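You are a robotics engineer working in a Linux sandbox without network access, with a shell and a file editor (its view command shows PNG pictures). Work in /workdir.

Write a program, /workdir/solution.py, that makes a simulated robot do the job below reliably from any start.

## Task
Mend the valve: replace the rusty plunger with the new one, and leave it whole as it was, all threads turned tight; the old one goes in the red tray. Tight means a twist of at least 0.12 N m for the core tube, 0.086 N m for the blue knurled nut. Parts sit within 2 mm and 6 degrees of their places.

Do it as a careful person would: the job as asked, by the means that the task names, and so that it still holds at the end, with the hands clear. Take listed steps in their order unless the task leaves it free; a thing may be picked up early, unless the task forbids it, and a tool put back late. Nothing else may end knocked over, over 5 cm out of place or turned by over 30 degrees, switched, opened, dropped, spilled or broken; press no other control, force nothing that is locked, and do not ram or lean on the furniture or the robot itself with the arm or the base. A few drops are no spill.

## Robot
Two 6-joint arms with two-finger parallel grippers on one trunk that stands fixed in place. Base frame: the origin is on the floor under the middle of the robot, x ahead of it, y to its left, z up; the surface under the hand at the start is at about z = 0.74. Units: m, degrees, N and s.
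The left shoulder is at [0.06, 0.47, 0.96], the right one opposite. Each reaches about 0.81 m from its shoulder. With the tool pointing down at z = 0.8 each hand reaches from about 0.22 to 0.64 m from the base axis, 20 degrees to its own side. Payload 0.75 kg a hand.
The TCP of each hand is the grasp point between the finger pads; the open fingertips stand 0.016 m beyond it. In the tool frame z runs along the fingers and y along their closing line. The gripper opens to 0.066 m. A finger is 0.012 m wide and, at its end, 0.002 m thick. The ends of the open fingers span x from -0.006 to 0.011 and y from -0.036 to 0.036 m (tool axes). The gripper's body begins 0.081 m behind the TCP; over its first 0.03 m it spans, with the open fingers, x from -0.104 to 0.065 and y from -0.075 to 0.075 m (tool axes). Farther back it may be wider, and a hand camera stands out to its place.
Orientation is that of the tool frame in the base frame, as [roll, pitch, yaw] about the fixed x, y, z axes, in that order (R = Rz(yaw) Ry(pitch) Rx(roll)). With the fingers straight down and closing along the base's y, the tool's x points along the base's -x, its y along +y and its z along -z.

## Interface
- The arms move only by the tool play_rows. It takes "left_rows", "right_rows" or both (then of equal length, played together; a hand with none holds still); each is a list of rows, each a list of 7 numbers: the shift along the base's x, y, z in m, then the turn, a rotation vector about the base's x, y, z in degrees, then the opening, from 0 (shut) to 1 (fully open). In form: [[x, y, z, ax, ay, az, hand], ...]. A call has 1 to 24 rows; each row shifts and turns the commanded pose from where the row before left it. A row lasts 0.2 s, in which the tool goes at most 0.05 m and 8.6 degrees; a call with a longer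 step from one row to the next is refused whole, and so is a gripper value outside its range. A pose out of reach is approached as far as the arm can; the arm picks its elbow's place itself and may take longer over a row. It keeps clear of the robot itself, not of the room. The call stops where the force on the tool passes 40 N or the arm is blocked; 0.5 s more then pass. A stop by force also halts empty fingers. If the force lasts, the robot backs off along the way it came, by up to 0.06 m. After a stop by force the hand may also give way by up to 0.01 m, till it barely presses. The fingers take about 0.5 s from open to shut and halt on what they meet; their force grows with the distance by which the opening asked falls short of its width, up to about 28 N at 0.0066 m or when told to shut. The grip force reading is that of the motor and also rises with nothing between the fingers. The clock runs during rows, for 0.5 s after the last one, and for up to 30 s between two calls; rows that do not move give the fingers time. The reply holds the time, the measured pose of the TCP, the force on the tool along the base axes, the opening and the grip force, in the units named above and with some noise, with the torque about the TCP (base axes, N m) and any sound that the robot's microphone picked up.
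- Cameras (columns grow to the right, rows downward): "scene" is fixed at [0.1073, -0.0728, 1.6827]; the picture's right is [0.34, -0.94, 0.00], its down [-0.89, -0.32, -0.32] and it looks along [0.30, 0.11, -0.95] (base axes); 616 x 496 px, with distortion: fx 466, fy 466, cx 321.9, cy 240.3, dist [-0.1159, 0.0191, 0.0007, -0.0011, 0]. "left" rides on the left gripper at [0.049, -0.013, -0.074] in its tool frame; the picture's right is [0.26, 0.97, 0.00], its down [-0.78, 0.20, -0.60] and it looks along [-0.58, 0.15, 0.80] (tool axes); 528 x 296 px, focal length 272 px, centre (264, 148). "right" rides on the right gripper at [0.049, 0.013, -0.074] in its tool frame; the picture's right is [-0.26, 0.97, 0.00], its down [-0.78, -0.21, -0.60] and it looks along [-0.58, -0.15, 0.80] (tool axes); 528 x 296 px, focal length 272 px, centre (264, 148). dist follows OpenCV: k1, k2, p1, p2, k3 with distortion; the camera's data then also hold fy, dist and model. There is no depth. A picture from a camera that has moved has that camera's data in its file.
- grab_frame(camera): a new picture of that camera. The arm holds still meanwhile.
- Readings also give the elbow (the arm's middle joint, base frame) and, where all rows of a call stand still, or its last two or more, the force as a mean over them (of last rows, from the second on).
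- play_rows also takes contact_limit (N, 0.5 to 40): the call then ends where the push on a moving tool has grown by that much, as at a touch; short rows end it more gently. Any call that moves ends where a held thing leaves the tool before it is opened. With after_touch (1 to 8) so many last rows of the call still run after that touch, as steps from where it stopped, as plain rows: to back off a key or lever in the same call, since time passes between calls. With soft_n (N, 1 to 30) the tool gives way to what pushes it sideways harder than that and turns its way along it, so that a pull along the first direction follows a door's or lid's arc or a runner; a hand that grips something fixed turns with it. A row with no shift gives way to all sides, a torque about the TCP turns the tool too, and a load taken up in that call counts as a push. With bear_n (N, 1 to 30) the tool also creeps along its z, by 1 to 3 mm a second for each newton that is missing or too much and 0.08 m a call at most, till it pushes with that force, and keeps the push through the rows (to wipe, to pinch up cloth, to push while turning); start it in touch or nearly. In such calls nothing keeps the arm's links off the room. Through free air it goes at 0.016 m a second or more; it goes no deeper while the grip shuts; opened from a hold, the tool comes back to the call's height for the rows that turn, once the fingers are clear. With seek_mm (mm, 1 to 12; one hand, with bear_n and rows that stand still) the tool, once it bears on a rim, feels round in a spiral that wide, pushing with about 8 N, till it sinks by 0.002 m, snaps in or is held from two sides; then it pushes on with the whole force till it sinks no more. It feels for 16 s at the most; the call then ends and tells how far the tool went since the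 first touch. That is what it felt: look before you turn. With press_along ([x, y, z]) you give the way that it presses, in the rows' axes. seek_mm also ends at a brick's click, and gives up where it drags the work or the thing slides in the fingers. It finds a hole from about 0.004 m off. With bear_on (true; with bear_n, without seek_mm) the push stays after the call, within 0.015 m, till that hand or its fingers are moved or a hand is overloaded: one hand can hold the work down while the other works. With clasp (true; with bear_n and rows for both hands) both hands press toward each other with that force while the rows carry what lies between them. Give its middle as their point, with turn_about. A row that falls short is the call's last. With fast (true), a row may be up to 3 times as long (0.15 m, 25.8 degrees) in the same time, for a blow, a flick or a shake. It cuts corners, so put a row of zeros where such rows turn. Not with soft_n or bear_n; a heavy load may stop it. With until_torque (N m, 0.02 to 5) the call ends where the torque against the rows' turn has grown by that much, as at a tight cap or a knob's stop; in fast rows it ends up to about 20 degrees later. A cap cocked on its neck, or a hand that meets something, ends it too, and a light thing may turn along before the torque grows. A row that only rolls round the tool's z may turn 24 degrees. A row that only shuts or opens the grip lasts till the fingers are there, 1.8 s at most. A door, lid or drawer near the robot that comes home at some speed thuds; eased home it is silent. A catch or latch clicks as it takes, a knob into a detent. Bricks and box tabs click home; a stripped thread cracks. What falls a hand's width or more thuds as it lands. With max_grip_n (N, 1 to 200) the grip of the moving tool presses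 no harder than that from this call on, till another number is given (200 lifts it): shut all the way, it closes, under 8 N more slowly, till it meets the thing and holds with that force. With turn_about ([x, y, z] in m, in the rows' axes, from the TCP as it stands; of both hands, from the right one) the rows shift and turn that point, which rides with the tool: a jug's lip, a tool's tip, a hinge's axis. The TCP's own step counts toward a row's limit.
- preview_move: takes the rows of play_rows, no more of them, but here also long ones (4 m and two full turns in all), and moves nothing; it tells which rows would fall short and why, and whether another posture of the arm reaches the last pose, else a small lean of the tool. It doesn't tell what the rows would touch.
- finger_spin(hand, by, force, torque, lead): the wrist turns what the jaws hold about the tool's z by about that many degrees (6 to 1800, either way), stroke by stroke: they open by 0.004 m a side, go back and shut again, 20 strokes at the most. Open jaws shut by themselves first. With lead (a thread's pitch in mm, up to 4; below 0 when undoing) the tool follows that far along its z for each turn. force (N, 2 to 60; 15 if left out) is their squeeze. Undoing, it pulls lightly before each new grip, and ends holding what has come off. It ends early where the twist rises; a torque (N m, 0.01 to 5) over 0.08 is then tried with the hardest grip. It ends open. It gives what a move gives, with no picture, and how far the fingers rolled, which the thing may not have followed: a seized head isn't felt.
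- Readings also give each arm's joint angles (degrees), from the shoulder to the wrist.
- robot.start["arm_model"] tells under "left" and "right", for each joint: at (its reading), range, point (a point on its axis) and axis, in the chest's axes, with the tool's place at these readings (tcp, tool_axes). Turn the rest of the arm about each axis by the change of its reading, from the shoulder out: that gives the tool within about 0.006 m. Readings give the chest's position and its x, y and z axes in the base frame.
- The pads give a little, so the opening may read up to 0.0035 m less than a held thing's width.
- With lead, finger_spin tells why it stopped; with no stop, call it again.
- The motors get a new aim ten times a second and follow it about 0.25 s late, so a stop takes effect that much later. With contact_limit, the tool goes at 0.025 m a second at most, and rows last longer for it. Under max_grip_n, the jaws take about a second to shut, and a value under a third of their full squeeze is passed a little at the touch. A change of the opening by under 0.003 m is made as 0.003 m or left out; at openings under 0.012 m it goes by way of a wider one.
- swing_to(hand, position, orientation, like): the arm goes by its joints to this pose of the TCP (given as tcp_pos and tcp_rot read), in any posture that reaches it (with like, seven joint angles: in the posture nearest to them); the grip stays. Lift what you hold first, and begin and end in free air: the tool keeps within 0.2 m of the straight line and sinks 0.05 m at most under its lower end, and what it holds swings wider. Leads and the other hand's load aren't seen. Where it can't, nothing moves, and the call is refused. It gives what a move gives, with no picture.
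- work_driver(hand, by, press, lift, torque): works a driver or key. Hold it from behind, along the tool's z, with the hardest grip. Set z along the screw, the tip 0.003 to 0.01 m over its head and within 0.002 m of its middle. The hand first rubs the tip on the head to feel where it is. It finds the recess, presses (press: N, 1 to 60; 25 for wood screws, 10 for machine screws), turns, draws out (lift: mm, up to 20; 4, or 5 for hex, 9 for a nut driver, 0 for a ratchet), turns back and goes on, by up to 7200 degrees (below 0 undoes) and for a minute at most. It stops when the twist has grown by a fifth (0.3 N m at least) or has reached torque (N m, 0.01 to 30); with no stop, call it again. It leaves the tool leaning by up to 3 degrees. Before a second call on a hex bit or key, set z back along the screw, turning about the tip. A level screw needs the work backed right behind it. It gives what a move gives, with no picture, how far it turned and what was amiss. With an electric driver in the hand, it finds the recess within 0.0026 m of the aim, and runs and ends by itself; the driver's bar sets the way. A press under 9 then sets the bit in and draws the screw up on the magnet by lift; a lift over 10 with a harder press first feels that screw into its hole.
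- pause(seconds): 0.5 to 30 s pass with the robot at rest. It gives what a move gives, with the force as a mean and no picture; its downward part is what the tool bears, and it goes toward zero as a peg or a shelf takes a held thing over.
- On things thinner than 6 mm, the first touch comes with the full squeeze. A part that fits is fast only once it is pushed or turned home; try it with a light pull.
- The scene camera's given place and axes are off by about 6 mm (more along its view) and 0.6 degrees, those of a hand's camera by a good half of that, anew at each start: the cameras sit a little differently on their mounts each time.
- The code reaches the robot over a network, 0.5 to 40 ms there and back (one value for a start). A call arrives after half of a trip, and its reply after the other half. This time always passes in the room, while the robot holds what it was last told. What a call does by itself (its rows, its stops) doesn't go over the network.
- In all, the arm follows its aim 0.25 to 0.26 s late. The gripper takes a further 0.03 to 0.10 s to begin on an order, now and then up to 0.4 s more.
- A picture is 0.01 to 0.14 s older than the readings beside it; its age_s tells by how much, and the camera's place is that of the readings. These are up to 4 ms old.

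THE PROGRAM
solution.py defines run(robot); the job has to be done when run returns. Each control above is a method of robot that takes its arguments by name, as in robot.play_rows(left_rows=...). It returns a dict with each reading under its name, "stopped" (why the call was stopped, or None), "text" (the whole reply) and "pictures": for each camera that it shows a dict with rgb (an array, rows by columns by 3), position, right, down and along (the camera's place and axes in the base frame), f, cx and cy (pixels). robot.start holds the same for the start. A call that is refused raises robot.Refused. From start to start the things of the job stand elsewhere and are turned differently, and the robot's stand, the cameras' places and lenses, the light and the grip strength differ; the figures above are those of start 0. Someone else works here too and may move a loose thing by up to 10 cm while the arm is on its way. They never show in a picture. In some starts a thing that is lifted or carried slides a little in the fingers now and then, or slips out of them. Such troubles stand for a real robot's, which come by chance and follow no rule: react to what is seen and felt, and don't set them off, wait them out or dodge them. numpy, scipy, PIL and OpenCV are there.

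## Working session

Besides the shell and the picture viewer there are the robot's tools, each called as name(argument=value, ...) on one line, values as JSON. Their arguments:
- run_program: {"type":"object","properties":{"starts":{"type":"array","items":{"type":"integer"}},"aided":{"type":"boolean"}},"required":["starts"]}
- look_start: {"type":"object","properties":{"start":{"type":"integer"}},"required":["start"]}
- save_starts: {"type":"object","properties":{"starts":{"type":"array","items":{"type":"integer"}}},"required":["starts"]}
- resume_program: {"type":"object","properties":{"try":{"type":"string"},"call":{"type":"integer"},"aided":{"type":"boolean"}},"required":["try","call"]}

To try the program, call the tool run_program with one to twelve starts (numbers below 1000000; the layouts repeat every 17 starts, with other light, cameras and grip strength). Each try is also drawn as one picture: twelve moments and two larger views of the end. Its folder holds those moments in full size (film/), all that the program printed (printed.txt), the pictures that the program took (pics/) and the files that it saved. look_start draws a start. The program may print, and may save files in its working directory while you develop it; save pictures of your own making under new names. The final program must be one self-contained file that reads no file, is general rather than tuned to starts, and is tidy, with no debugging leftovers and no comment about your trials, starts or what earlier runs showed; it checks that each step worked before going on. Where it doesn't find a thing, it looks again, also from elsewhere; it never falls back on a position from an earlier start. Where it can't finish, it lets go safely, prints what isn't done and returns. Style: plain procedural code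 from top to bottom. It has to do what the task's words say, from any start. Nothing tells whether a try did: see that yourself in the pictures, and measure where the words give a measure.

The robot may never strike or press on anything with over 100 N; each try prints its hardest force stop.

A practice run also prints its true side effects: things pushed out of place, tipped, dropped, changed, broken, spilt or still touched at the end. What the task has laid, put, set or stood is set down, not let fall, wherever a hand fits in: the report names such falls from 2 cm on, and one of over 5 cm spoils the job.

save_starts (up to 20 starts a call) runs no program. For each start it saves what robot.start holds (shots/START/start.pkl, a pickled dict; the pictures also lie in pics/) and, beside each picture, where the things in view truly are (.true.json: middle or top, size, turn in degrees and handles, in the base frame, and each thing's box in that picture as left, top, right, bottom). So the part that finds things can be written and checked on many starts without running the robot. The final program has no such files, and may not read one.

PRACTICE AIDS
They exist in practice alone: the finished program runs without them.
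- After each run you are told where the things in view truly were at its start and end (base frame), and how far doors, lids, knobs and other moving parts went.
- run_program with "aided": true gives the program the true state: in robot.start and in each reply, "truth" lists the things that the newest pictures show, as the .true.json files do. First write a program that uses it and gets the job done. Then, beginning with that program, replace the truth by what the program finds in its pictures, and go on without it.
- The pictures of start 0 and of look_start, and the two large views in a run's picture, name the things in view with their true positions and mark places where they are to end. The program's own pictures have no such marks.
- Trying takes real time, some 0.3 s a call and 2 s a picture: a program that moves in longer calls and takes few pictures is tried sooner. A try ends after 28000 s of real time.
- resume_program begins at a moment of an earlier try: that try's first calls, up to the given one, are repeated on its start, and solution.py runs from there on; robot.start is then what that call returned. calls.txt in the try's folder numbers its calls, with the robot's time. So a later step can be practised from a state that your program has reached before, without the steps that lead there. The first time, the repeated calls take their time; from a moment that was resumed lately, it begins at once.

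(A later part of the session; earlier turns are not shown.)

```bash
cd /workdir; ls; wc -l src/*.py; cat src/00*.py 2>/dev/null; cat src/10_geometry.py src/15_models.py
```

```text
an1.py
an2.py
an3.py
ba0.pkl
ba0.py
build.py
cal.pkl
cases.pkl
dev.py
dev.txt
devlog.py
dv.py
e.py
fing.py
lg.sh
mkcases.py
mont.py
pics
runs
sb.sh
shots
solution.py
src
src_036
start0
sub.py
t1.py
t10.py
t11.py
t12.py
t13.py
t14.py
t15.py
t16.py
t17.py
t18.py
t19.py
t2.pkl
t2.py
t20.py
t21.py
t22.py
t23.py
t24.py
t25.py
t26.py
t27.py
t28.py
t29.py
t3.py
t30.py
t31.py
t32.py
t33.py
t34.py
t35.py
t4.py
t5.py
t6.py
t7.py
t8.py
t9.py
tw.py
v
x1.py
x2.py
x3.py
x4.py
x5.py
x6.py
xc.py
  159 src/10_geometry.py
   60 src/15_models.py
  172 src/20_vision.py
  309 src/30_arm.py
  259 src/40_bench.py
  247 src/50_finding.py
  296 src/60_handling.py
  106 src/70_threads.py
  124 src/80_job.py
 1732 total
"""Mend the solenoid valve: strip it, bin the rusty plunger, fit the new one and rebuild it.

Lengths are in m and angles in radians unless a name says otherwise. A pose is a 4 x 4 matrix.
"""
from types import SimpleNamespace

import cv2
import numpy as np
from scipy.optimize import least_squares
from scipy.spatial import ConvexHull
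from scipy.spatial.transform import Rotation

MM = 0.001
DEG = np.pi / 180
X, Y, Z = np.eye(3)
TABLE = 0.74  # about; the valve's sightings refine it


class Setback(Exception):
    """A step has not worked, and has to be done afresh."""


# ---------------------------------------------------------------- poses

def unit(v):
    return v / np.maximum(np.linalg.norm(v, axis=-1, keepdims=True), 1e-12)


def pose(position=(0, 0, 0), turn=(0, 0, 0)):
    """The pose at a position, turned by a rotation vector or matrix."""
    result = np.eye(4)
    result[:3, :3] = turn if np.ndim(turn) == 2 else cv2.Rodrigues(np.array(turn, float))[0]
    result[:3, 3] = position
    return result


def inverse(frame):
    return pose(-frame[:3, :3].T @ frame[:3, 3], frame[:3, :3].T)


def place(frame, points):
    return np.asarray(points) @ frame[:3, :3].T + frame[:3, 3]


def nudged(frame, step):
    """The frame shifted by step[:3] and turned about its own origin by step[3:], in outer axes."""
    return pose(frame[:3, 3] + step[:3], pose(turn=step[3:])[:3, :3] @ frame[:3, :3])


def shifted(frame, shift):
    return pose(frame[:3, 3] + shift, frame[:3, :3])


def step_between(start, end):
    """The step that nudges one pose into another."""
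    turn = Rotation.from_matrix(end[:3, :3] @ start[:3, :3].T).as_rotvec()
    return np.r_[end[:3, 3] - start[:3, 3], turn]


def heading(vector):
    return np.arctan2(vector[1], vector[0])


def level(angle):
    return np.array([np.cos(angle), np.sin(angle), 0.0])


def wrapped(angle):
    return (angle + np.pi) % (2 * np.pi) - np.pi


# ---------------------------------------------------------------- solids

def polygon(across, sides=32):
    """A regular outline, given by its width across the flats; with many sides, a circle."""
    angles = (np.arange(sides) + 0.5) * 2 * np.pi / sides
    return np.c_[np.cos(angles), np.sin(angles)] * across / 2 / np.cos(np.pi / sides)


def rectangle(length, width, radius=0.0):
    corners = np.array([[1, 1], [-1, 1], [-1, -1], [1, -1]]) * [length / 2 - radius, width / 2 - radius]
    if not radius:
        return corners
    angles = (np.arange(4)[:, None] + np.linspace(0, 1, 6)) * np.pi / 2
    return (corners[:, None] + radius * np.stack([np.cos(angles), np.sin(angles)], -1)).reshape(-1, 2)


def hull(points):
    """A convex solid that can hide things but has no edges to be fitted."""
    planes = np.unique(ConvexHull(points).equations.round(7), axis=0)
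    return SimpleNamespace(corners=np.array(points), planes=planes, backdrop=False)


def prism(outline, bottom, top, frame=np.eye(4), bore=None, rims=(0, 1)):
    """A convex outline drawn out along z, in mm, with the rim of a bore on its ends."""
    outline, ends = np.array(outline) * MM, np.array([bottom, top]) * MM
    solid = hull(place(frame, [[*corner, z] for corner in outline for z in ends]))
    solid.outline, solid.ends, solid.frame, solid.rims = outline, ends, frame, rims
    solid.bore = bore
    return solid


def moved(solids, frame):
    """The solids, as things that hide others, at a pose."""
    back = inverse(frame)
    return [SimpleNamespace(corners=place(frame, solid.corners), planes=solid.planes @ back, backdrop=solid.backdrop)
            for solid in solids]


def hidden(points, eye, solids, margin):
    """Which points lie behind one of the solids, each grown by the margin."""
    covered = np.zeros(len(points), bool)
    for solid in solids:
        start = solid.planes[:, :3] @ eye + solid.planes[:, 3] - margin
        slope = (points - eye) @ solid.planes[:, :3].T
        crossing = -start / np.where(abs(slope) < 1e-12, 1e-12, slope)
        enter = np.where(slope < 0, crossing, 0).max(1)
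        leave = np.where(slope >= 0, crossing, 1).min(1)
        covered |= enter < np.minimum(leave, 1)
    return covered


def rim_samples(outline, spacing):
    """Points along an outline, with its direction and the number of the side at each."""
    sides = np.roll(outline, -1, 0) - outline
    lengths = np.linalg.norm(sides, axis=1)
    count = max(8, int(lengths.sum() / spacing))
    along = (np.arange(count) + 0.5) * lengths.sum() / count
    side = np.searchsorted(np.cumsum(lengths), along)
    part = (along - np.cumsum(lengths)[side]) / lengths[side] + 1
    return outline[side] + sides[side] * part[:, None], unit(sides)[side], side


def prism_edges(solid, eye, spacing):
    """Points and directions of the edges that a prism turns to the eye."""
    eye = place(inverse(solid.frame), eye)
    sides = unit(np.roll(solid.outline, -1, 0) - solid.outline)
    facing = ((eye[:2] - solid.outline) * np.c_[sides[:, 1], -sides[:, 0]]).sum(1) > 0
    points, directions = [np.zeros((0, 3))], [np.zeros((0, 3))]
    for end in solid.rims:
        z = solid.ends[end]
        face_seen = (eye[2] > z) == bool(end)
        rim, tangent, side = rim_samples(solid.outline, spacing)
        rims = [(rim[facing[side] | face_seen], tangent[facing[side] | face_seen])]
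        if face_seen and solid.bore is not None:
            rims.append(rim_samples(polygon(solid.bore * MM), spacing)[:2])
        for rim, tangent in rims:
            points.append(np.c_[rim, np.full(len(rim), z)])
            directions.append(np.c_[tangent, np.zeros(len(rim))])
    sharp = (sides * np.roll(sides, 1, 0)).sum(1) < 0.8
    before = np.roll(facing, 1)
    count = max(1, int(np.ptp(solid.ends) / spacing))
    heights = solid.ends[0] + (np.arange(count) + 0.5) * np.ptp(solid.ends) / count
    for corner in solid.outline[(facing != before) | (sharp & facing)]:
        points.append(np.c_[np.tile(corner, (count, 1)), heights])
        directions.append(np.tile(Z, (count, 1)))
    return place(solid.frame, np.concatenate(points)), np.concatenate(directions) @ solid.frame[:3, :3].T


# ---------------------------------------------------------------- the parts, each with its origin under its axis

def port(side):
    frame = pose([0, 0, 30.5 * MM], Y * side * np.pi / 2)
    return [prism(polygon(26, 6), 25, 38, frame, rims=[0]), prism(polygon(30, 6), 38, 54, frame),
            prism(polygon(22), 54, 60, frame)]


def backdrop(solids):
    """Mark solids as ones that other things may rest on and show against."""
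    for solid in solids:
        solid.backdrop = True
    return solids


def tray():
    """The tray's outlines, which are solid only in its floor, and its four walls."""
    outlines = [prism(rectangle(100, 76, 10), 0, 24), prism(rectangle(94, 70, 7), 23.8, 24, rims=[1])]
    for outline in outlines:
        outline.planes = prism(rectangle(98, 74, 10), 0, 4).planes
    walls = [rectangle(2.5, 62) + [side * 48.5, 0] for side in (1, -1)]
    walls += [rectangle(86, 2.5) + [0, side * 36.5] for side in (1, -1)]
    return backdrop(outlines + [hull(prism(wall, 0, 23.5).corners) for wall in walls])


PLATE = backdrop([prism(rectangle(140, 80), 0, 7.5)])
BODY = ([prism(rectangle(50, 46, 6), 8, 62, bore=27.5)] + PLATE + port(1) + port(-1)
        + [prism(polygon(8.5), 8, 10.7, pose([x * MM, y * MM, 0]), rims=[1]) for x in (-59, 59) for y in (-29, 29)])
NUT = [prism(polygon(26.9), 1, 13.2, bore=10.4)]
COIL = [prism(rectangle(38.5, 38.5, 7), 0, 39, bore=19), prism(rectangle(7, 26) + [22.5, 0], 7.5, 34),
        prism(rectangle(24, 23) + [0, 20], 19.2, 19.3, pose(turn=X * np.pi / 2), rims=[1])]  # body, connector, label
TUBE = [prism(polygon(17.6), 18, 56), prism(polygon(9.8), 56, 66.7, rims=[1]), prism(polygon(36, 6), 7, 18),
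        prism(polygon(26), 0, 6.8, rims=[0])]
SPRING = [prism(polygon(12.1), 0, 16, bore=9.2)]
PLUNGER = [prism(polygon(13.5), 11.4, 37.7), prism(polygon(8.6), 37.8, 44.6, rims=[1]), prism(polygon(13.5), 0, 11.4)]
TRAY = tray()
HOLDER = [prism(rectangle(48, 48), 0, 4), prism(polygon(27), 4, 19, bore=14.5)]
PLATFORM = hull([[x, y, z] for x in (-0.2, 0.185) for y in (-0.62, 0.62) for z in (0.78, 0.85)])  # the arms' own base


def stacked(solids, frame):
    """The solids of a part as they sit at a pose in another part's frame."""
    return [prism(s.outline / MM, *(s.ends / MM), frame @ s.frame, s.bore, s.rims) for s in solids]


def finger(side, opening, shape=(3.6, 5.0, 0.35, 0.095, 0.2, 0.45, 0.0)):
    """One finger in the tool's frame, with the three edges of its outline round the tip."""
    middle, half, far_x, far_y, near_x, near_y, thick = shape
    flip, out = np.array([1, side, 1]) * MM, np.array([0, opening / 2 / MM, 0])
    far, near = np.array([middle - half, 0, 16]), np.array([middle + half, thick, 16])
    up_far, up_near = np.array([-far_x, far_y, -1]), np.array([near_x, near_y, -1])
    solid = hull((np.array([far, near, near + [0, 0.5, 0], far + 75 * up_far, far + 75 * up_far + [0, 22, 0],
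                            near + 75 * up_near, near + 75 * up_near * [1, 0.2, 1]]) + out) * flip)
    lines = [(far + 3 * up_far, far + 36 * up_far, 18), (near + 2 * up_near, near + 24 * up_near, 18),
             (0.8 * far + 0.2 * near, 0.2 * far + 0.8 * near, 8)]
    solid.wires = (np.concatenate([(np.linspace(a, b, n) + out) * flip for a, b, n in lines]),
                   np.concatenate([np.tile(unit((b - a) * flip), (n, 1)) for a, b, n in lines]))
    return solid
```

```bash
cd /workdir; cat src/20_vision.py src/30_arm.py
```

```text
# ---------------------------------------------------------------- fitting solids to pictures

EDGE_STEP = 14.0  # the step in colour that counts as half an edge


def project(view, points):
    """Pixel positions of points; those behind the camera land far outside the picture."""
    local = place(inverse(view.camera), points)
    flat = local[..., :2] / np.maximum(local[..., 2:], 1e-3)
    return flat * view.focal + view.centre


def sight_lines(view, pixels):
    flat = (np.asarray(pixels, float) - view.centre) / view.focal
    return unit(np.concatenate([flat, np.ones_like(flat[..., :1])], -1) @ view.camera[:3, :3].T)


def on_plane(view, pixels, height):
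    """Where the sight lines of pixels meet a level plane."""
    lines, eye = sight_lines(view, pixels), view.camera[:3, 3]
    return eye + lines * (height - eye[2]) / np.minimum(lines[..., 2:], -1e-3)


def in_picture(view, pixels, border=3):
    size = np.array(view.image.shape[1::-1])
    return np.all((pixels >= border) & (pixels <= size - 1 - border), axis=-1)


def sample(image, pixels):
    """The image at a two-dimensional array of pixel positions."""
    return cv2.remap(image, pixels.astype(np.float32), None, cv2.INTER_LINEAR, borderMode=cv2.BORDER_REPLICATE)


def visible_edges(view, solids, frame, spacing_px=4):
    """Edge points of a model that show in a view: in the model's frame, as pixels, and their pixel normals."""
    eye = place(inverse(frame), view.camera[:3, 3])
    spacing = spacing_px * np.linalg.norm(eye - solids[0].corners.mean(0)) / view.focal
    edges = [prism_edges(solid, eye, spacing) for solid in solids if hasattr(solid, "outline")]
    edges += [solid.wires for solid in solids if hasattr(solid, "wires")]
    points, directions = (np.concatenate(part) for part in zip(*edges))
    pixels = project(view, place(frame, points))
    tangent = unit(project(view, place(frame, points + 1e-4 * directions)) - pixels)
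    seen = in_picture(view, pixels) & ~hidden(points, eye, solids, -0.2 * MM)
    seen &= ~hidden(place(frame, points), view.camera[:3, 3], view.blockers, 0.4 * MM)
    return points[seen], pixels[seen], np.c_[-tangent[:, 1], tangent[:, 0]][seen]


def edge_peaks(view, pixels, normals, reach):
    """Offsets and strengths (0 to 1) of the colour edges that cross each normal."""
    offsets = np.arange(-reach - 1.5, reach + 1.6, 0.5)
    lines = pixels[:, None] + normals[:, None] * offsets[:, None]
    aside = np.c_[normals[:, 1], -normals[:, 0]][:, None]
    profile = sum(sample(view.image, lines + k * aside) for k in (-1, 0, 1)) / 3
    slope = np.linalg.norm(profile[:, 3:] - profile[:, :-3], axis=2)
    left, middle, right = slope[:, :-2], slope[:, 1:-1], slope[:, 2:]
    fine = 0.25 * (left - right) / np.minimum(left - 2 * middle + right, -1e-6)
    strength = np.where((middle > left) & (middle >= right), middle ** 2 / (middle ** 2 + EDGE_STEP ** 2), 0)
    return offsets[2:-3] + 0.25 + np.clip(fine, -0.5, 0.5), strength


def pixel_rates(view, points, normals, origin):
    """How each point's pixel moves along its normal with a step of the model about its origin."""
    local = place(inverse(view.camera), points)
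    rate = np.c_[normals, -(normals * local[:, :2]).sum(1) / local[:, 2]] * view.focal / local[:, 2:]
    rate = rate @ view.camera[:3, :3].T
    return np.c_[rate, np.cross(points - origin, rate)]


def fit(views, solids, frame, spread, reach=4.0):
    """Draw a model onto the edges in the views, from a first pose that may be off by the spread (six numbers).

    Gives the pose, the share of the edges that were found, and the information matrix of the pose.
    """
    first, prior = frame, np.diag(1 / np.square(spread))
    for width in np.geomspace(reach, 0.7, 7):
        information, pull, found = np.zeros((6, 6)), np.zeros(6), [np.zeros(0)]
        for view in views:
            points, pixels, normals = visible_edges(view, solids, frame)
            if len(points) < 4:
                continue
            offsets, strength = edge_peaks(view, pixels, normals, 2.5 * width)
            weights = strength * np.exp(-0.5 * (offsets / width) ** 2)
            total = weights.sum(1)
            trust = total / (total + 0.25) / (1 + width ** 2)
            rates = pixel_rates(view, place(frame, points), normals, frame[:3, 3])
            information += (rates.T * trust) @ rates
            pull += rates.T @ (trust * (weights * offsets).sum(1) / np.maximum(total, 1e-9))
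            found.append(weights.max(1))
        frame = nudged(frame, 1.3 * np.linalg.solve(information + prior, pull - prior @ step_between(first, frame)))
    found = np.concatenate(found)
    return SimpleNamespace(pose=frame, score=found.sum() / max(len(found), 40), information=information,
                           count=len(found))


def edge_maps(view):
    """For eight directions, how strongly the picture has an edge across that direction near each pixel."""
    if view.maps is None:
        smooth = cv2.GaussianBlur(view.image, (0, 0), 0.8)
        across, down = (cv2.Sobel(smooth, -1, *order) / 4 for order in ((1, 0), (0, 1)))
        slopes = [np.linalg.norm(across * np.cos(a) + down * np.sin(a), axis=2) for a in np.arange(8) * np.pi / 8]
        maps = [np.maximum(slopes[k] - 1.5 * slopes[(k + 4) % 8], 0) for k in range(8)]
        view.maps = np.array([cv2.GaussianBlur(m ** 2 / (m ** 2 + EDGE_STEP ** 2), (0, 0), 1.2) for m in maps],
                             np.float32)
    return view.maps


def best_shift(view, solids, frame, reach):
    """Slide a model's edges over the picture: the best score, and the pixel shift that gives it."""
    _, pixels, normals = visible_edges(view, solids, frame)
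    maps = np.pad(edge_maps(view), ((0, 0), (reach, reach), (reach, reach)))
    bins = np.round(np.arctan2(normals[:, 1], normals[:, 0]) / (np.pi / 8)).astype(int) % 8
    size = 2 * reach + 1
    total = np.zeros((size, size))
    for k, (column, row) in zip(bins, np.round(pixels).astype(int)):
        total += maps[k, row:row + size, column:column + size]
    row, column = np.unravel_index(total.argmax(), total.shape)
    return total.max() / max(len(pixels), 20), np.array([column, row]) - reach


def search(view, solids, frames, reach, slide_level=False):
    """Each of the poses, slid across the view to where it suits best: (score, pose) pairs, the best first."""
    results = []
    for frame in frames:
        score, shift = best_shift(view, solids, frame, reach)
        middle = place(frame, solids[0].corners.mean(0))
        pixel, eye = project(view, middle) + shift, view.camera[:3, 3]
        if slide_level:
            there = on_plane(view, pixel, middle[2])
        else:
            there = eye + sight_lines(view, pixel) * np.linalg.norm(middle - eye)
        results.append((score, shifted(frame, there - middle)))
    return sorted(results, key=lambda result: -result[0])


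def match(view, solids, frames, reach, spread, slide_level=True):
    """Search from several poses and fit the most promising: the best fit."""
    guesses = [frame for _, frame in search(view, solids, frames, reach, slide_level)[:3]]
    rough = max((fit([view], solids, guess, spread, 5) for guess in guesses), key=lambda found: found.score)
    return fit([view], solids, rough.pose, np.array(spread) / 2, 2.5)


def colours(view):
    """For each pixel, as logarithms: red and blue against green, lightness, and lightness against the surroundings."""
    if view.colours is None:
        red, green, blue = np.moveaxis(np.log(cv2.GaussianBlur(view.image, (0, 0), 1.0) + 8), 2, 0)
        around = np.log(cv2.medianBlur(view.image[..., 1].astype(np.uint8), 31) + np.float32(8))
        view.colours = np.dstack([red - green, blue - green, green, green - around])
    return view.colours


def filled_red(image):
    """The picture's redness with narrow gaps filled, which leaves a spring's outline without its many turns."""
    disc = cv2.getStructuringElement(cv2.MORPH_ELLIPSE, (9, 9))
    return np.dstack([cv2.morphologyEx(image[..., 0] - image[..., 1], cv2.MORPH_CLOSE, disc)] * 3)


def silhouette(view, solids, grow=0):
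    """The pixels that placed solids cover, grown by some pixels."""
    mask = np.zeros(view.image.shape[:2], np.uint8)
    for solid in solids:
        if (place(inverse(view.camera), solid.corners)[:, 2] > 2 * MM).all():
            outline = np.clip(project(view, solid.corners), -5000, 5000).round().astype(np.int32)
            cv2.fillConvexPoly(mask, cv2.convexHull(outline), 1)
    return cv2.dilate(mask, np.ones((2 * grow + 1, 2 * grow + 1))) > 0


def patches(mask, gap):
    """The areas and middles of a mask's patches, rid of specks and joined over gaps, the largest first."""
    mask = cv2.morphologyEx(mask.astype(np.uint8), cv2.MORPH_OPEN, np.ones((3, 3)))
    mask = cv2.morphologyEx(mask, cv2.MORPH_CLOSE, np.ones((gap, gap)))
    _, _, stats, middles = cv2.connectedComponentsWithStats(mask)
    return sorted(zip(stats[1:, cv2.CC_STAT_AREA], middles[1:]), key=lambda patch: -patch[0])
# ---------------------------------------------------------------- the arms

JOINTS = [0, 1, 3, 4, 5, 6]
FULL_OPENING = 0.066
WRIST = 0.2  # from the TCP back to where the wrist's axes meet
REACH = 0.591  # from the shoulder to the wrist, with the elbow well bent
FULL_REACH = 0.595  # and with it as straight as it can be while the hand is still steady
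STICKING = np.array([0.33, 0.62, 0.55, 0.12, 0.15, 0.25]) * DEG  # how far friction lets each joint trail its aim
SAG = np.array([0, -0.9, -0.65, 0, 0, 0]) * DEG  # and how far the arm's weight does


def new_arm(robot, hand):
    start = robot.start
    model = start["arm_model"][hand]
    chest = pose(start["chest position"], np.array(start["chest axes"]).T)
    arm = SimpleNamespace(
        robot=robot, hand=hand, zero=np.radians(model["at"])[JOINTS], limits=np.radians(model["range"])[JOINTS],
        axes=unit(np.array(model["axis"])[JOINTS] @ chest[:3, :3].T),
        points=place(chest, np.array(model["point"])[JOINTS]),
        rest=chest @ pose(model["tcp"], Rotation.from_matrix(np.array(model["tool_axes"]).T).as_matrix()),
        errors=np.zeros(6), grip=1.0, fingers_mount=None)
    note(arm, start)
    arm.aim = arm.joints + SAG
    arm.mount = arm.given_mount = inverse(arm.read) @ camera_pose(start["pictures"][hand])
    return arm


def forward(arm, joints):
    """The tool's pose at joint angles, and its rates of shift and turn with each joint."""
    frame, axes, points = np.eye(4), [], []
    for axis, point, angle in zip(arm.axes, arm.points, joints - arm.zero):
        axes.append(frame[:3, :3] @ axis)
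        points.append(place(frame, point))
        turn = cv2.Rodrigues(axis * angle)[0]
        frame = frame @ pose(point - turn @ point, turn)
    tool = frame @ arm.rest
    return tool, np.r_[np.cross(axes, tool[:3, 3] - np.array(points)).T, np.array(axes).T]


def backward(arm, tool, joints):
    """Joint angles near the given ones that bring the tool to a pose, and by how far they miss it."""
    weight = np.array([1, 1, 1, 0.2, 0.2, 0.2])
    for _ in range(40):
        there, rates = forward(arm, joints)
        miss, rates = step_between(there, tool) * weight, rates * weight[:, None]
        if np.linalg.norm(miss) < 1e-5:
            break
        step = np.linalg.solve(rates.T @ rates + (1e-6 + 0.1 * miss @ miss) * np.eye(6), rates.T @ miss)
        joints = np.clip(joints + step, *arm.limits.T)
    return joints, np.linalg.norm(miss)


def true_tool(arm, joints, read, errors):
    return forward(arm, joints + errors)[0] @ inverse(forward(arm, joints)[0]) @ read


def note(arm, reply):
    """Take in the readings of a reply."""
    hand = arm.hand
    turn = Rotation.from_euler("xyz", reply[hand + "_tcp_rot"], degrees=True).as_matrix()
    arm.reply, arm.read = reply, pose(reply[hand + "_tcp_pos"], turn)
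    arm.joints = backward(arm, arm.read, np.radians(reply[hand + "_joint angles"])[JOINTS])[0]
    arm.tool = true_tool(arm, arm.joints, arm.read, arm.errors)
    arm.opening = reply[hand + "_opening"]
    return reply


def drive(arm, aims, still=1, turn_limit=8.5 * DEG, **options):
    """Take the motors' aim through a list of joint angles, then let the arm come to rest."""
    poses = [forward(arm, joints)[0] for joints in [arm.aim, *aims]]
    steps = []
    for step in (step_between(*pair) for pair in zip(poses, poses[1:])):
        parts = int(max(np.linalg.norm(step[:3]) / 0.045, np.linalg.norm(step[3:]) / turn_limit)) + 1
        steps += [step / parts] * parts
    steps += [np.zeros(6)] * still
    rows = [[*step[:3], *np.degrees(step[3:]), arm.grip] for step in steps]
    for first in range(0, len(rows), 24):
        reply = note(arm, arm.robot.play_rows(**{arm.hand + "_rows": rows[first:first + 24]}, **options))
        if reply["stopped"]:
            arm.aim = arm.joints + SAG
            raise Setback(reply["stopped"])
    arm.aim = [arm.aim, *aims][-1]
    return reply


def lag(arm):
    """How far each joint's aim is ahead of it, beyond what the arm's weight asks."""
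    return arm.aim - SAG - arm.joints


def led(ahead, change):
    """The lead that gets joints over their friction when they are to move by a change."""
    way = np.sign(change)
    return ahead + way * np.clip(0.85 * STICKING - way * ahead, 0, 3 * abs(change))


def nudge(arm, aim):
    """Make a small change of aim. The robot ignores such a change unless it comes with a larger one: a twist."""
    return drive(arm, [aim + np.eye(6)[5] * 6 * DEG * np.sign(-aim[5] or 1), aim])


def stretch(arm, tool):
    """How far the wrist is from the shoulder."""
    return np.linalg.norm(place(tool, -Z * WRIST) - arm.points[1])


def in_reach(arm, tool, point=np.zeros(3), reach=REACH):
    """The pose, leaned outward about a point of the tool just so far that the wrist is within reach."""
    pivot = place(tool, point)
    axis = np.cross(level(heading(pivot - arm.points[1])), Z)
    for lean in np.arange(0, 50, 0.5) * DEG:
        leaned = pose(pivot, axis * lean) @ pose(-pivot) @ tool
        if stretch(arm, leaned) <= reach:
            break
    return leaned


def posture(arm, tool):
    """The joint angles that give a true pose of the tool, and by how far they miss it."""
    joints = arm.joints + arm.errors
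    for _ in range(2):
        sideways = forward(arm, joints)[0][:3, :3].T @ tool[:3, 0]
        joints[5] = wrapped(joints[5] - heading(sideways))
        joints, miss = backward(arm, tool, joints)
    return joints, miss


def move(arm, tool, speed=0.03, still=1, **options):
    """Go straight to a true pose of the tool; the speed is the way for each row."""
    joints, ahead, aims = arm.joints + arm.errors, lag(arm), []
    first, spin = joints[5], posture(arm, tool)[0][5] - joints[5]
    unspun = tool @ pose(turn=Z * spin)
    step = step_between(arm.tool, unspun)
    count = int(max(np.linalg.norm(step[:3]) / speed, (np.linalg.norm(step[3:]) + abs(spin)) / (6 * DEG))) + 1
    for share in np.arange(1, count + 1) / count:
        before, waypoint = joints, in_reach(arm, nudged(arm.tool, step * share), reach=FULL_REACH)
        joints = backward(arm, waypoint, np.r_[joints[:5], first])[0]
        joints[5] = first + spin * share
        ahead = led(ahead, joints - before)
        aims.append(joints - arm.errors + SAG + ahead)
    small = np.linalg.norm(step[:3]) < 3 * MM and count == 1
    reply = nudge(arm, aims[0]) if small else drive(arm, aims, still, **options)
    arm.aim = arm.joints + SAG + np.clip(lag(arm), -STICKING, STICKING)
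    return reply


def wrist_swing(arm, tool, point, sideways=True):
    """The change of the wrist's joints alone, which hardly stick, that sets the heading and a point of the tool right."""
    rates = forward(arm, arm.joints + arm.errors)[1][:, 3:]
    lever = arm.tool[:3, :3] @ point
    across = (rates[:3] + np.cross(rates[3:].T, lever).T)[:2]
    miss = np.r_[(place(tool, point) - place(arm.tool, point))[:2] * sideways, 0.2 * step_between(arm.tool, tool)[5]]
    return np.r_[0, 0, 0, np.linalg.lstsq(np.r_[across, 0.2 * rates[5:]], miss, rcond=0.05)[0]]


def settle(arm, tool, point=np.zeros(3), within=0.5 * MM, height=1.0 * MM, tries=14):
    """Move to a pose and correct until a point of the tool is at its place."""
    for _ in range(tries):
        miss = place(tool, point) - place(arm.tool, point)
        sideways, turn = np.linalg.norm(miss[:2]), np.linalg.norm(step_between(arm.tool, tool)[3:])
        if sideways > 2.5 * MM or turn > 1.2 * DEG:
            move(arm, tool)
        elif abs(miss[2]) > height:
            move(arm, shifted(arm.tool, Z * miss[2]))
        elif sideways > within:
            nudge(arm, arm.aim + wrist_swing(arm, tool, point))
        else:
            return True
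    return False


def force(arm):
    """The force on the tool, friction included."""
    return np.array(arm.reply[arm.hand + "_contact_force"])


def lower(arm, tool, point=np.zeros(3), careful=0.0, guided=0.0, press=4.0):
    """Lower the tool to a pose, a point of it kept over its place, until it is there or something bears it.

    From `careful` above the pose it goes in fine steps; from `guided` above it, a bore steers it and may rub.
    Gives how far above the pose it has stopped.
    """
    free, borne, went = [], 0, np.zeros(6)
    for _ in range(70):
        pivot = place(arm.tool, point)
        gap = (pivot - place(tool, point))[2]
        if gap < 0.5 * MM or borne >= 2 or free and np.linalg.norm(force(arm) - free[0]) > 18:
            break
        joints, swing = arm.joints + arm.errors, wrist_swing(arm, tool, point, gap > guided)
        drop = np.clip((gap - careful) / 2, 1.2 * MM, 6 * MM) if gap > guided else np.clip(gap / 4, 1.2 * MM, 3 * MM)
        if np.linalg.norm(swing[3:5]) * WRIST > 0.9 * MM and gap < careful + 3 * MM and not borne:
            drop *= 0.3
        tilt = step_between(arm.tool, in_reach(arm, shifted(tool, Z * gap), point, FULL_REACH))[3:] * [1, 1, 0]
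        righting = unit(tilt) * np.clip(np.linalg.norm(tilt) - 0.8 * DEG, 0, 0.4 * DEG)
        next_pose = pose(pivot - Z * min(gap, drop), righting) @ pose(-pivot) @ arm.tool
        change = backward(arm, next_pose, joints)[0] - joints
        ahead = np.where(went * change > 0.3 * change ** 2, lag(arm), led(lag(arm), change))  # no lead once under way
        nudge(arm, np.r_[(arm.joints + SAG + ahead)[:3], arm.aim[3:]] + change + 0.8 * swing)
        went = arm.joints + arm.errors - joints
        if gap > careful or len(free) < 2:
            free.append(force(arm))
        bearing = force(arm)[2] - min(np.median(free[-5:], axis=0)[2], free[0][2] + 3)
        borne = borne + 1 if bearing > press * (1.6 if gap < guided else 1) else 0
    return gap


def roll(arm, angle, rise=0.0, rate=20 * DEG, **options):
    """Turn the last joint alone, anticlockwise as seen from above, while the tool rises."""
    count = int(abs(angle) / rate) + 1
    risen = backward(arm, shifted(forward(arm, arm.aim)[0], Z * rise), arm.aim)[0] - arm.aim
    return drive(arm, [arm.aim + (risen + np.eye(6)[5] * angle) * k / count for k in range(1, count + 1)],
                 turn_limit=23 * DEG, **options)


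def set_jaws(arm, width, **options):
    arm.grip = float(np.clip(width / FULL_OPENING, 0, 1))
    return drive(arm, [], 2, **options)


def let_go(arm, width):
    """Take the strain off the arm, so that it stays where it is, and open the jaws."""
    nudge(arm, arm.joints + SAG)
    set_jaws(arm, width)
    arm.aim = arm.joints + SAG + 0.5 * lag(arm)


def pointing(position, yaw, lean=0.0):
    """A tool pose with the camera looking along the yaw and the fingers leaning that way from straight down."""
    return pose(position, Z * yaw) @ pose(turn=Y * (np.pi - lean))


# ---------------------------------------------------------------- the hand cameras

def camera_pose(picture):
    axes = np.c_[picture["right"], picture["down"], picture["along"]]
    return pose(picture["position"], Rotation.from_matrix(axes).as_matrix())


def fingers(opening):
    return [finger(1, opening), finger(-1, opening)]


def placed(arm, view):
    """Put a view's camera where it truly was, by all that is known of the arm."""
    view.tool = true_tool(arm, view.joints, view.read, arm.errors)
    view.camera = view.tool @ arm.mount
    view.blockers = view.fingers = moved(fingers(view.opening), view.tool)
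    return view


def look(arm):
    """A picture from the hand's camera."""
    picture = arm.robot.grab_frame(camera=arm.hand)["pictures"][arm.hand]
    arm.read = camera_pose(picture) @ inverse(arm.given_mount)
    arm.joints = backward(arm, arm.read, arm.joints)[0]
    arm.tool = true_tool(arm, arm.joints, arm.read, arm.errors)
    return placed(arm, SimpleNamespace(
        image=picture["rgb"].astype(np.float32), focal=picture["f"], maps=None, colours=None,
        centre=np.array([picture["cx"], picture["cy"]]) - 0.5, joints=arm.joints, read=arm.read, opening=arm.opening))


def eyeing(arm, point, yaw, distance):
    """A pose within reach from which the camera sees a point between the fingertips."""
    tool = pointing([0, 0, 0], yaw)
    seen = place(arm.mount, unit(np.array([0, -0.13, 1])) * distance)
    return in_reach(arm, shifted(tool, point - place(tool, seen)), seen)


def find_mount(arm, view):
    """Find how the camera sits on the hand from the outline of the open fingers."""
    local = SimpleNamespace(**{**vars(view), "camera": arm.mount, "blockers": []})
    model = fingers(arm.opening)
    guesses = search(local, model, [pose(arm.mount[:3, 2] * depth) for depth in np.arange(-14, 15, 2) * MM], 45)
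    found = fit([local], model, guesses[0][1], [4 * MM] * 3 + [0.3 * DEG] * 3, 3)
    if found.score > 0.65:
        arm.mount = arm.fingers_mount = inverse(found.pose) @ arm.mount
        placed(arm, view)


def sighting(view, found):
    """Where a picture showed the valve, in the camera's own frame, and how surely."""
    turn = np.kron(np.eye(2), view.camera[:3, :3])
    spread = 0.3 * np.linalg.inv(found.information + np.eye(6)) + np.diag([0.15 * MM] * 3 + [0.06 * DEG] * 3) ** 2
    return SimpleNamespace(view=view, valve=inverse(view.camera) @ found.pose,
                           weight=np.linalg.inv(np.linalg.cholesky(turn.T @ spread @ turn)))


def calibrate(arm, sightings, valve):
    """Work out the errors of the joints and of the camera's mount from sightings of the valve. Gives its pose."""
    prior = np.r_[[1 * DEG] * 3, [2.5 * DEG] * 3, [0.3 * MM] * 3, [0.25 * DEG] * 3, 0.05, 0.05, 2 * MM, 0.2]

    def unpack(values):
        errors, mount, (x, y, z, yaw) = np.split(values * prior, [6, 12])
        there = pose([valve[0, 3] + x, valve[1, 3] + y, TABLE + z], Z * (heading(valve[:3, 0]) + yaw))
        return errors, nudged(pose(), mount) @ arm.fingers_mount, there

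    def misses(values):
        errors, mount, there = unpack(values)
        rows = []
        for seen in sightings:
            camera = true_tool(arm, seen.view.joints, seen.view.read, errors) @ mount
            rows.append(seen.weight @ step_between(seen.valve, inverse(camera) @ there))
        rows = np.concatenate(rows)
        return np.r_[values, rows / (1 + rows ** 2 / 16) ** 0.25]

    first = np.r_[arm.errors / prior[:6], np.zeros(10)]
    arm.errors, arm.mount, valve = unpack(least_squares(misses, first, xtol=1e-3, ftol=1e-4).x)
    note(arm, arm.reply)
    return valve
```

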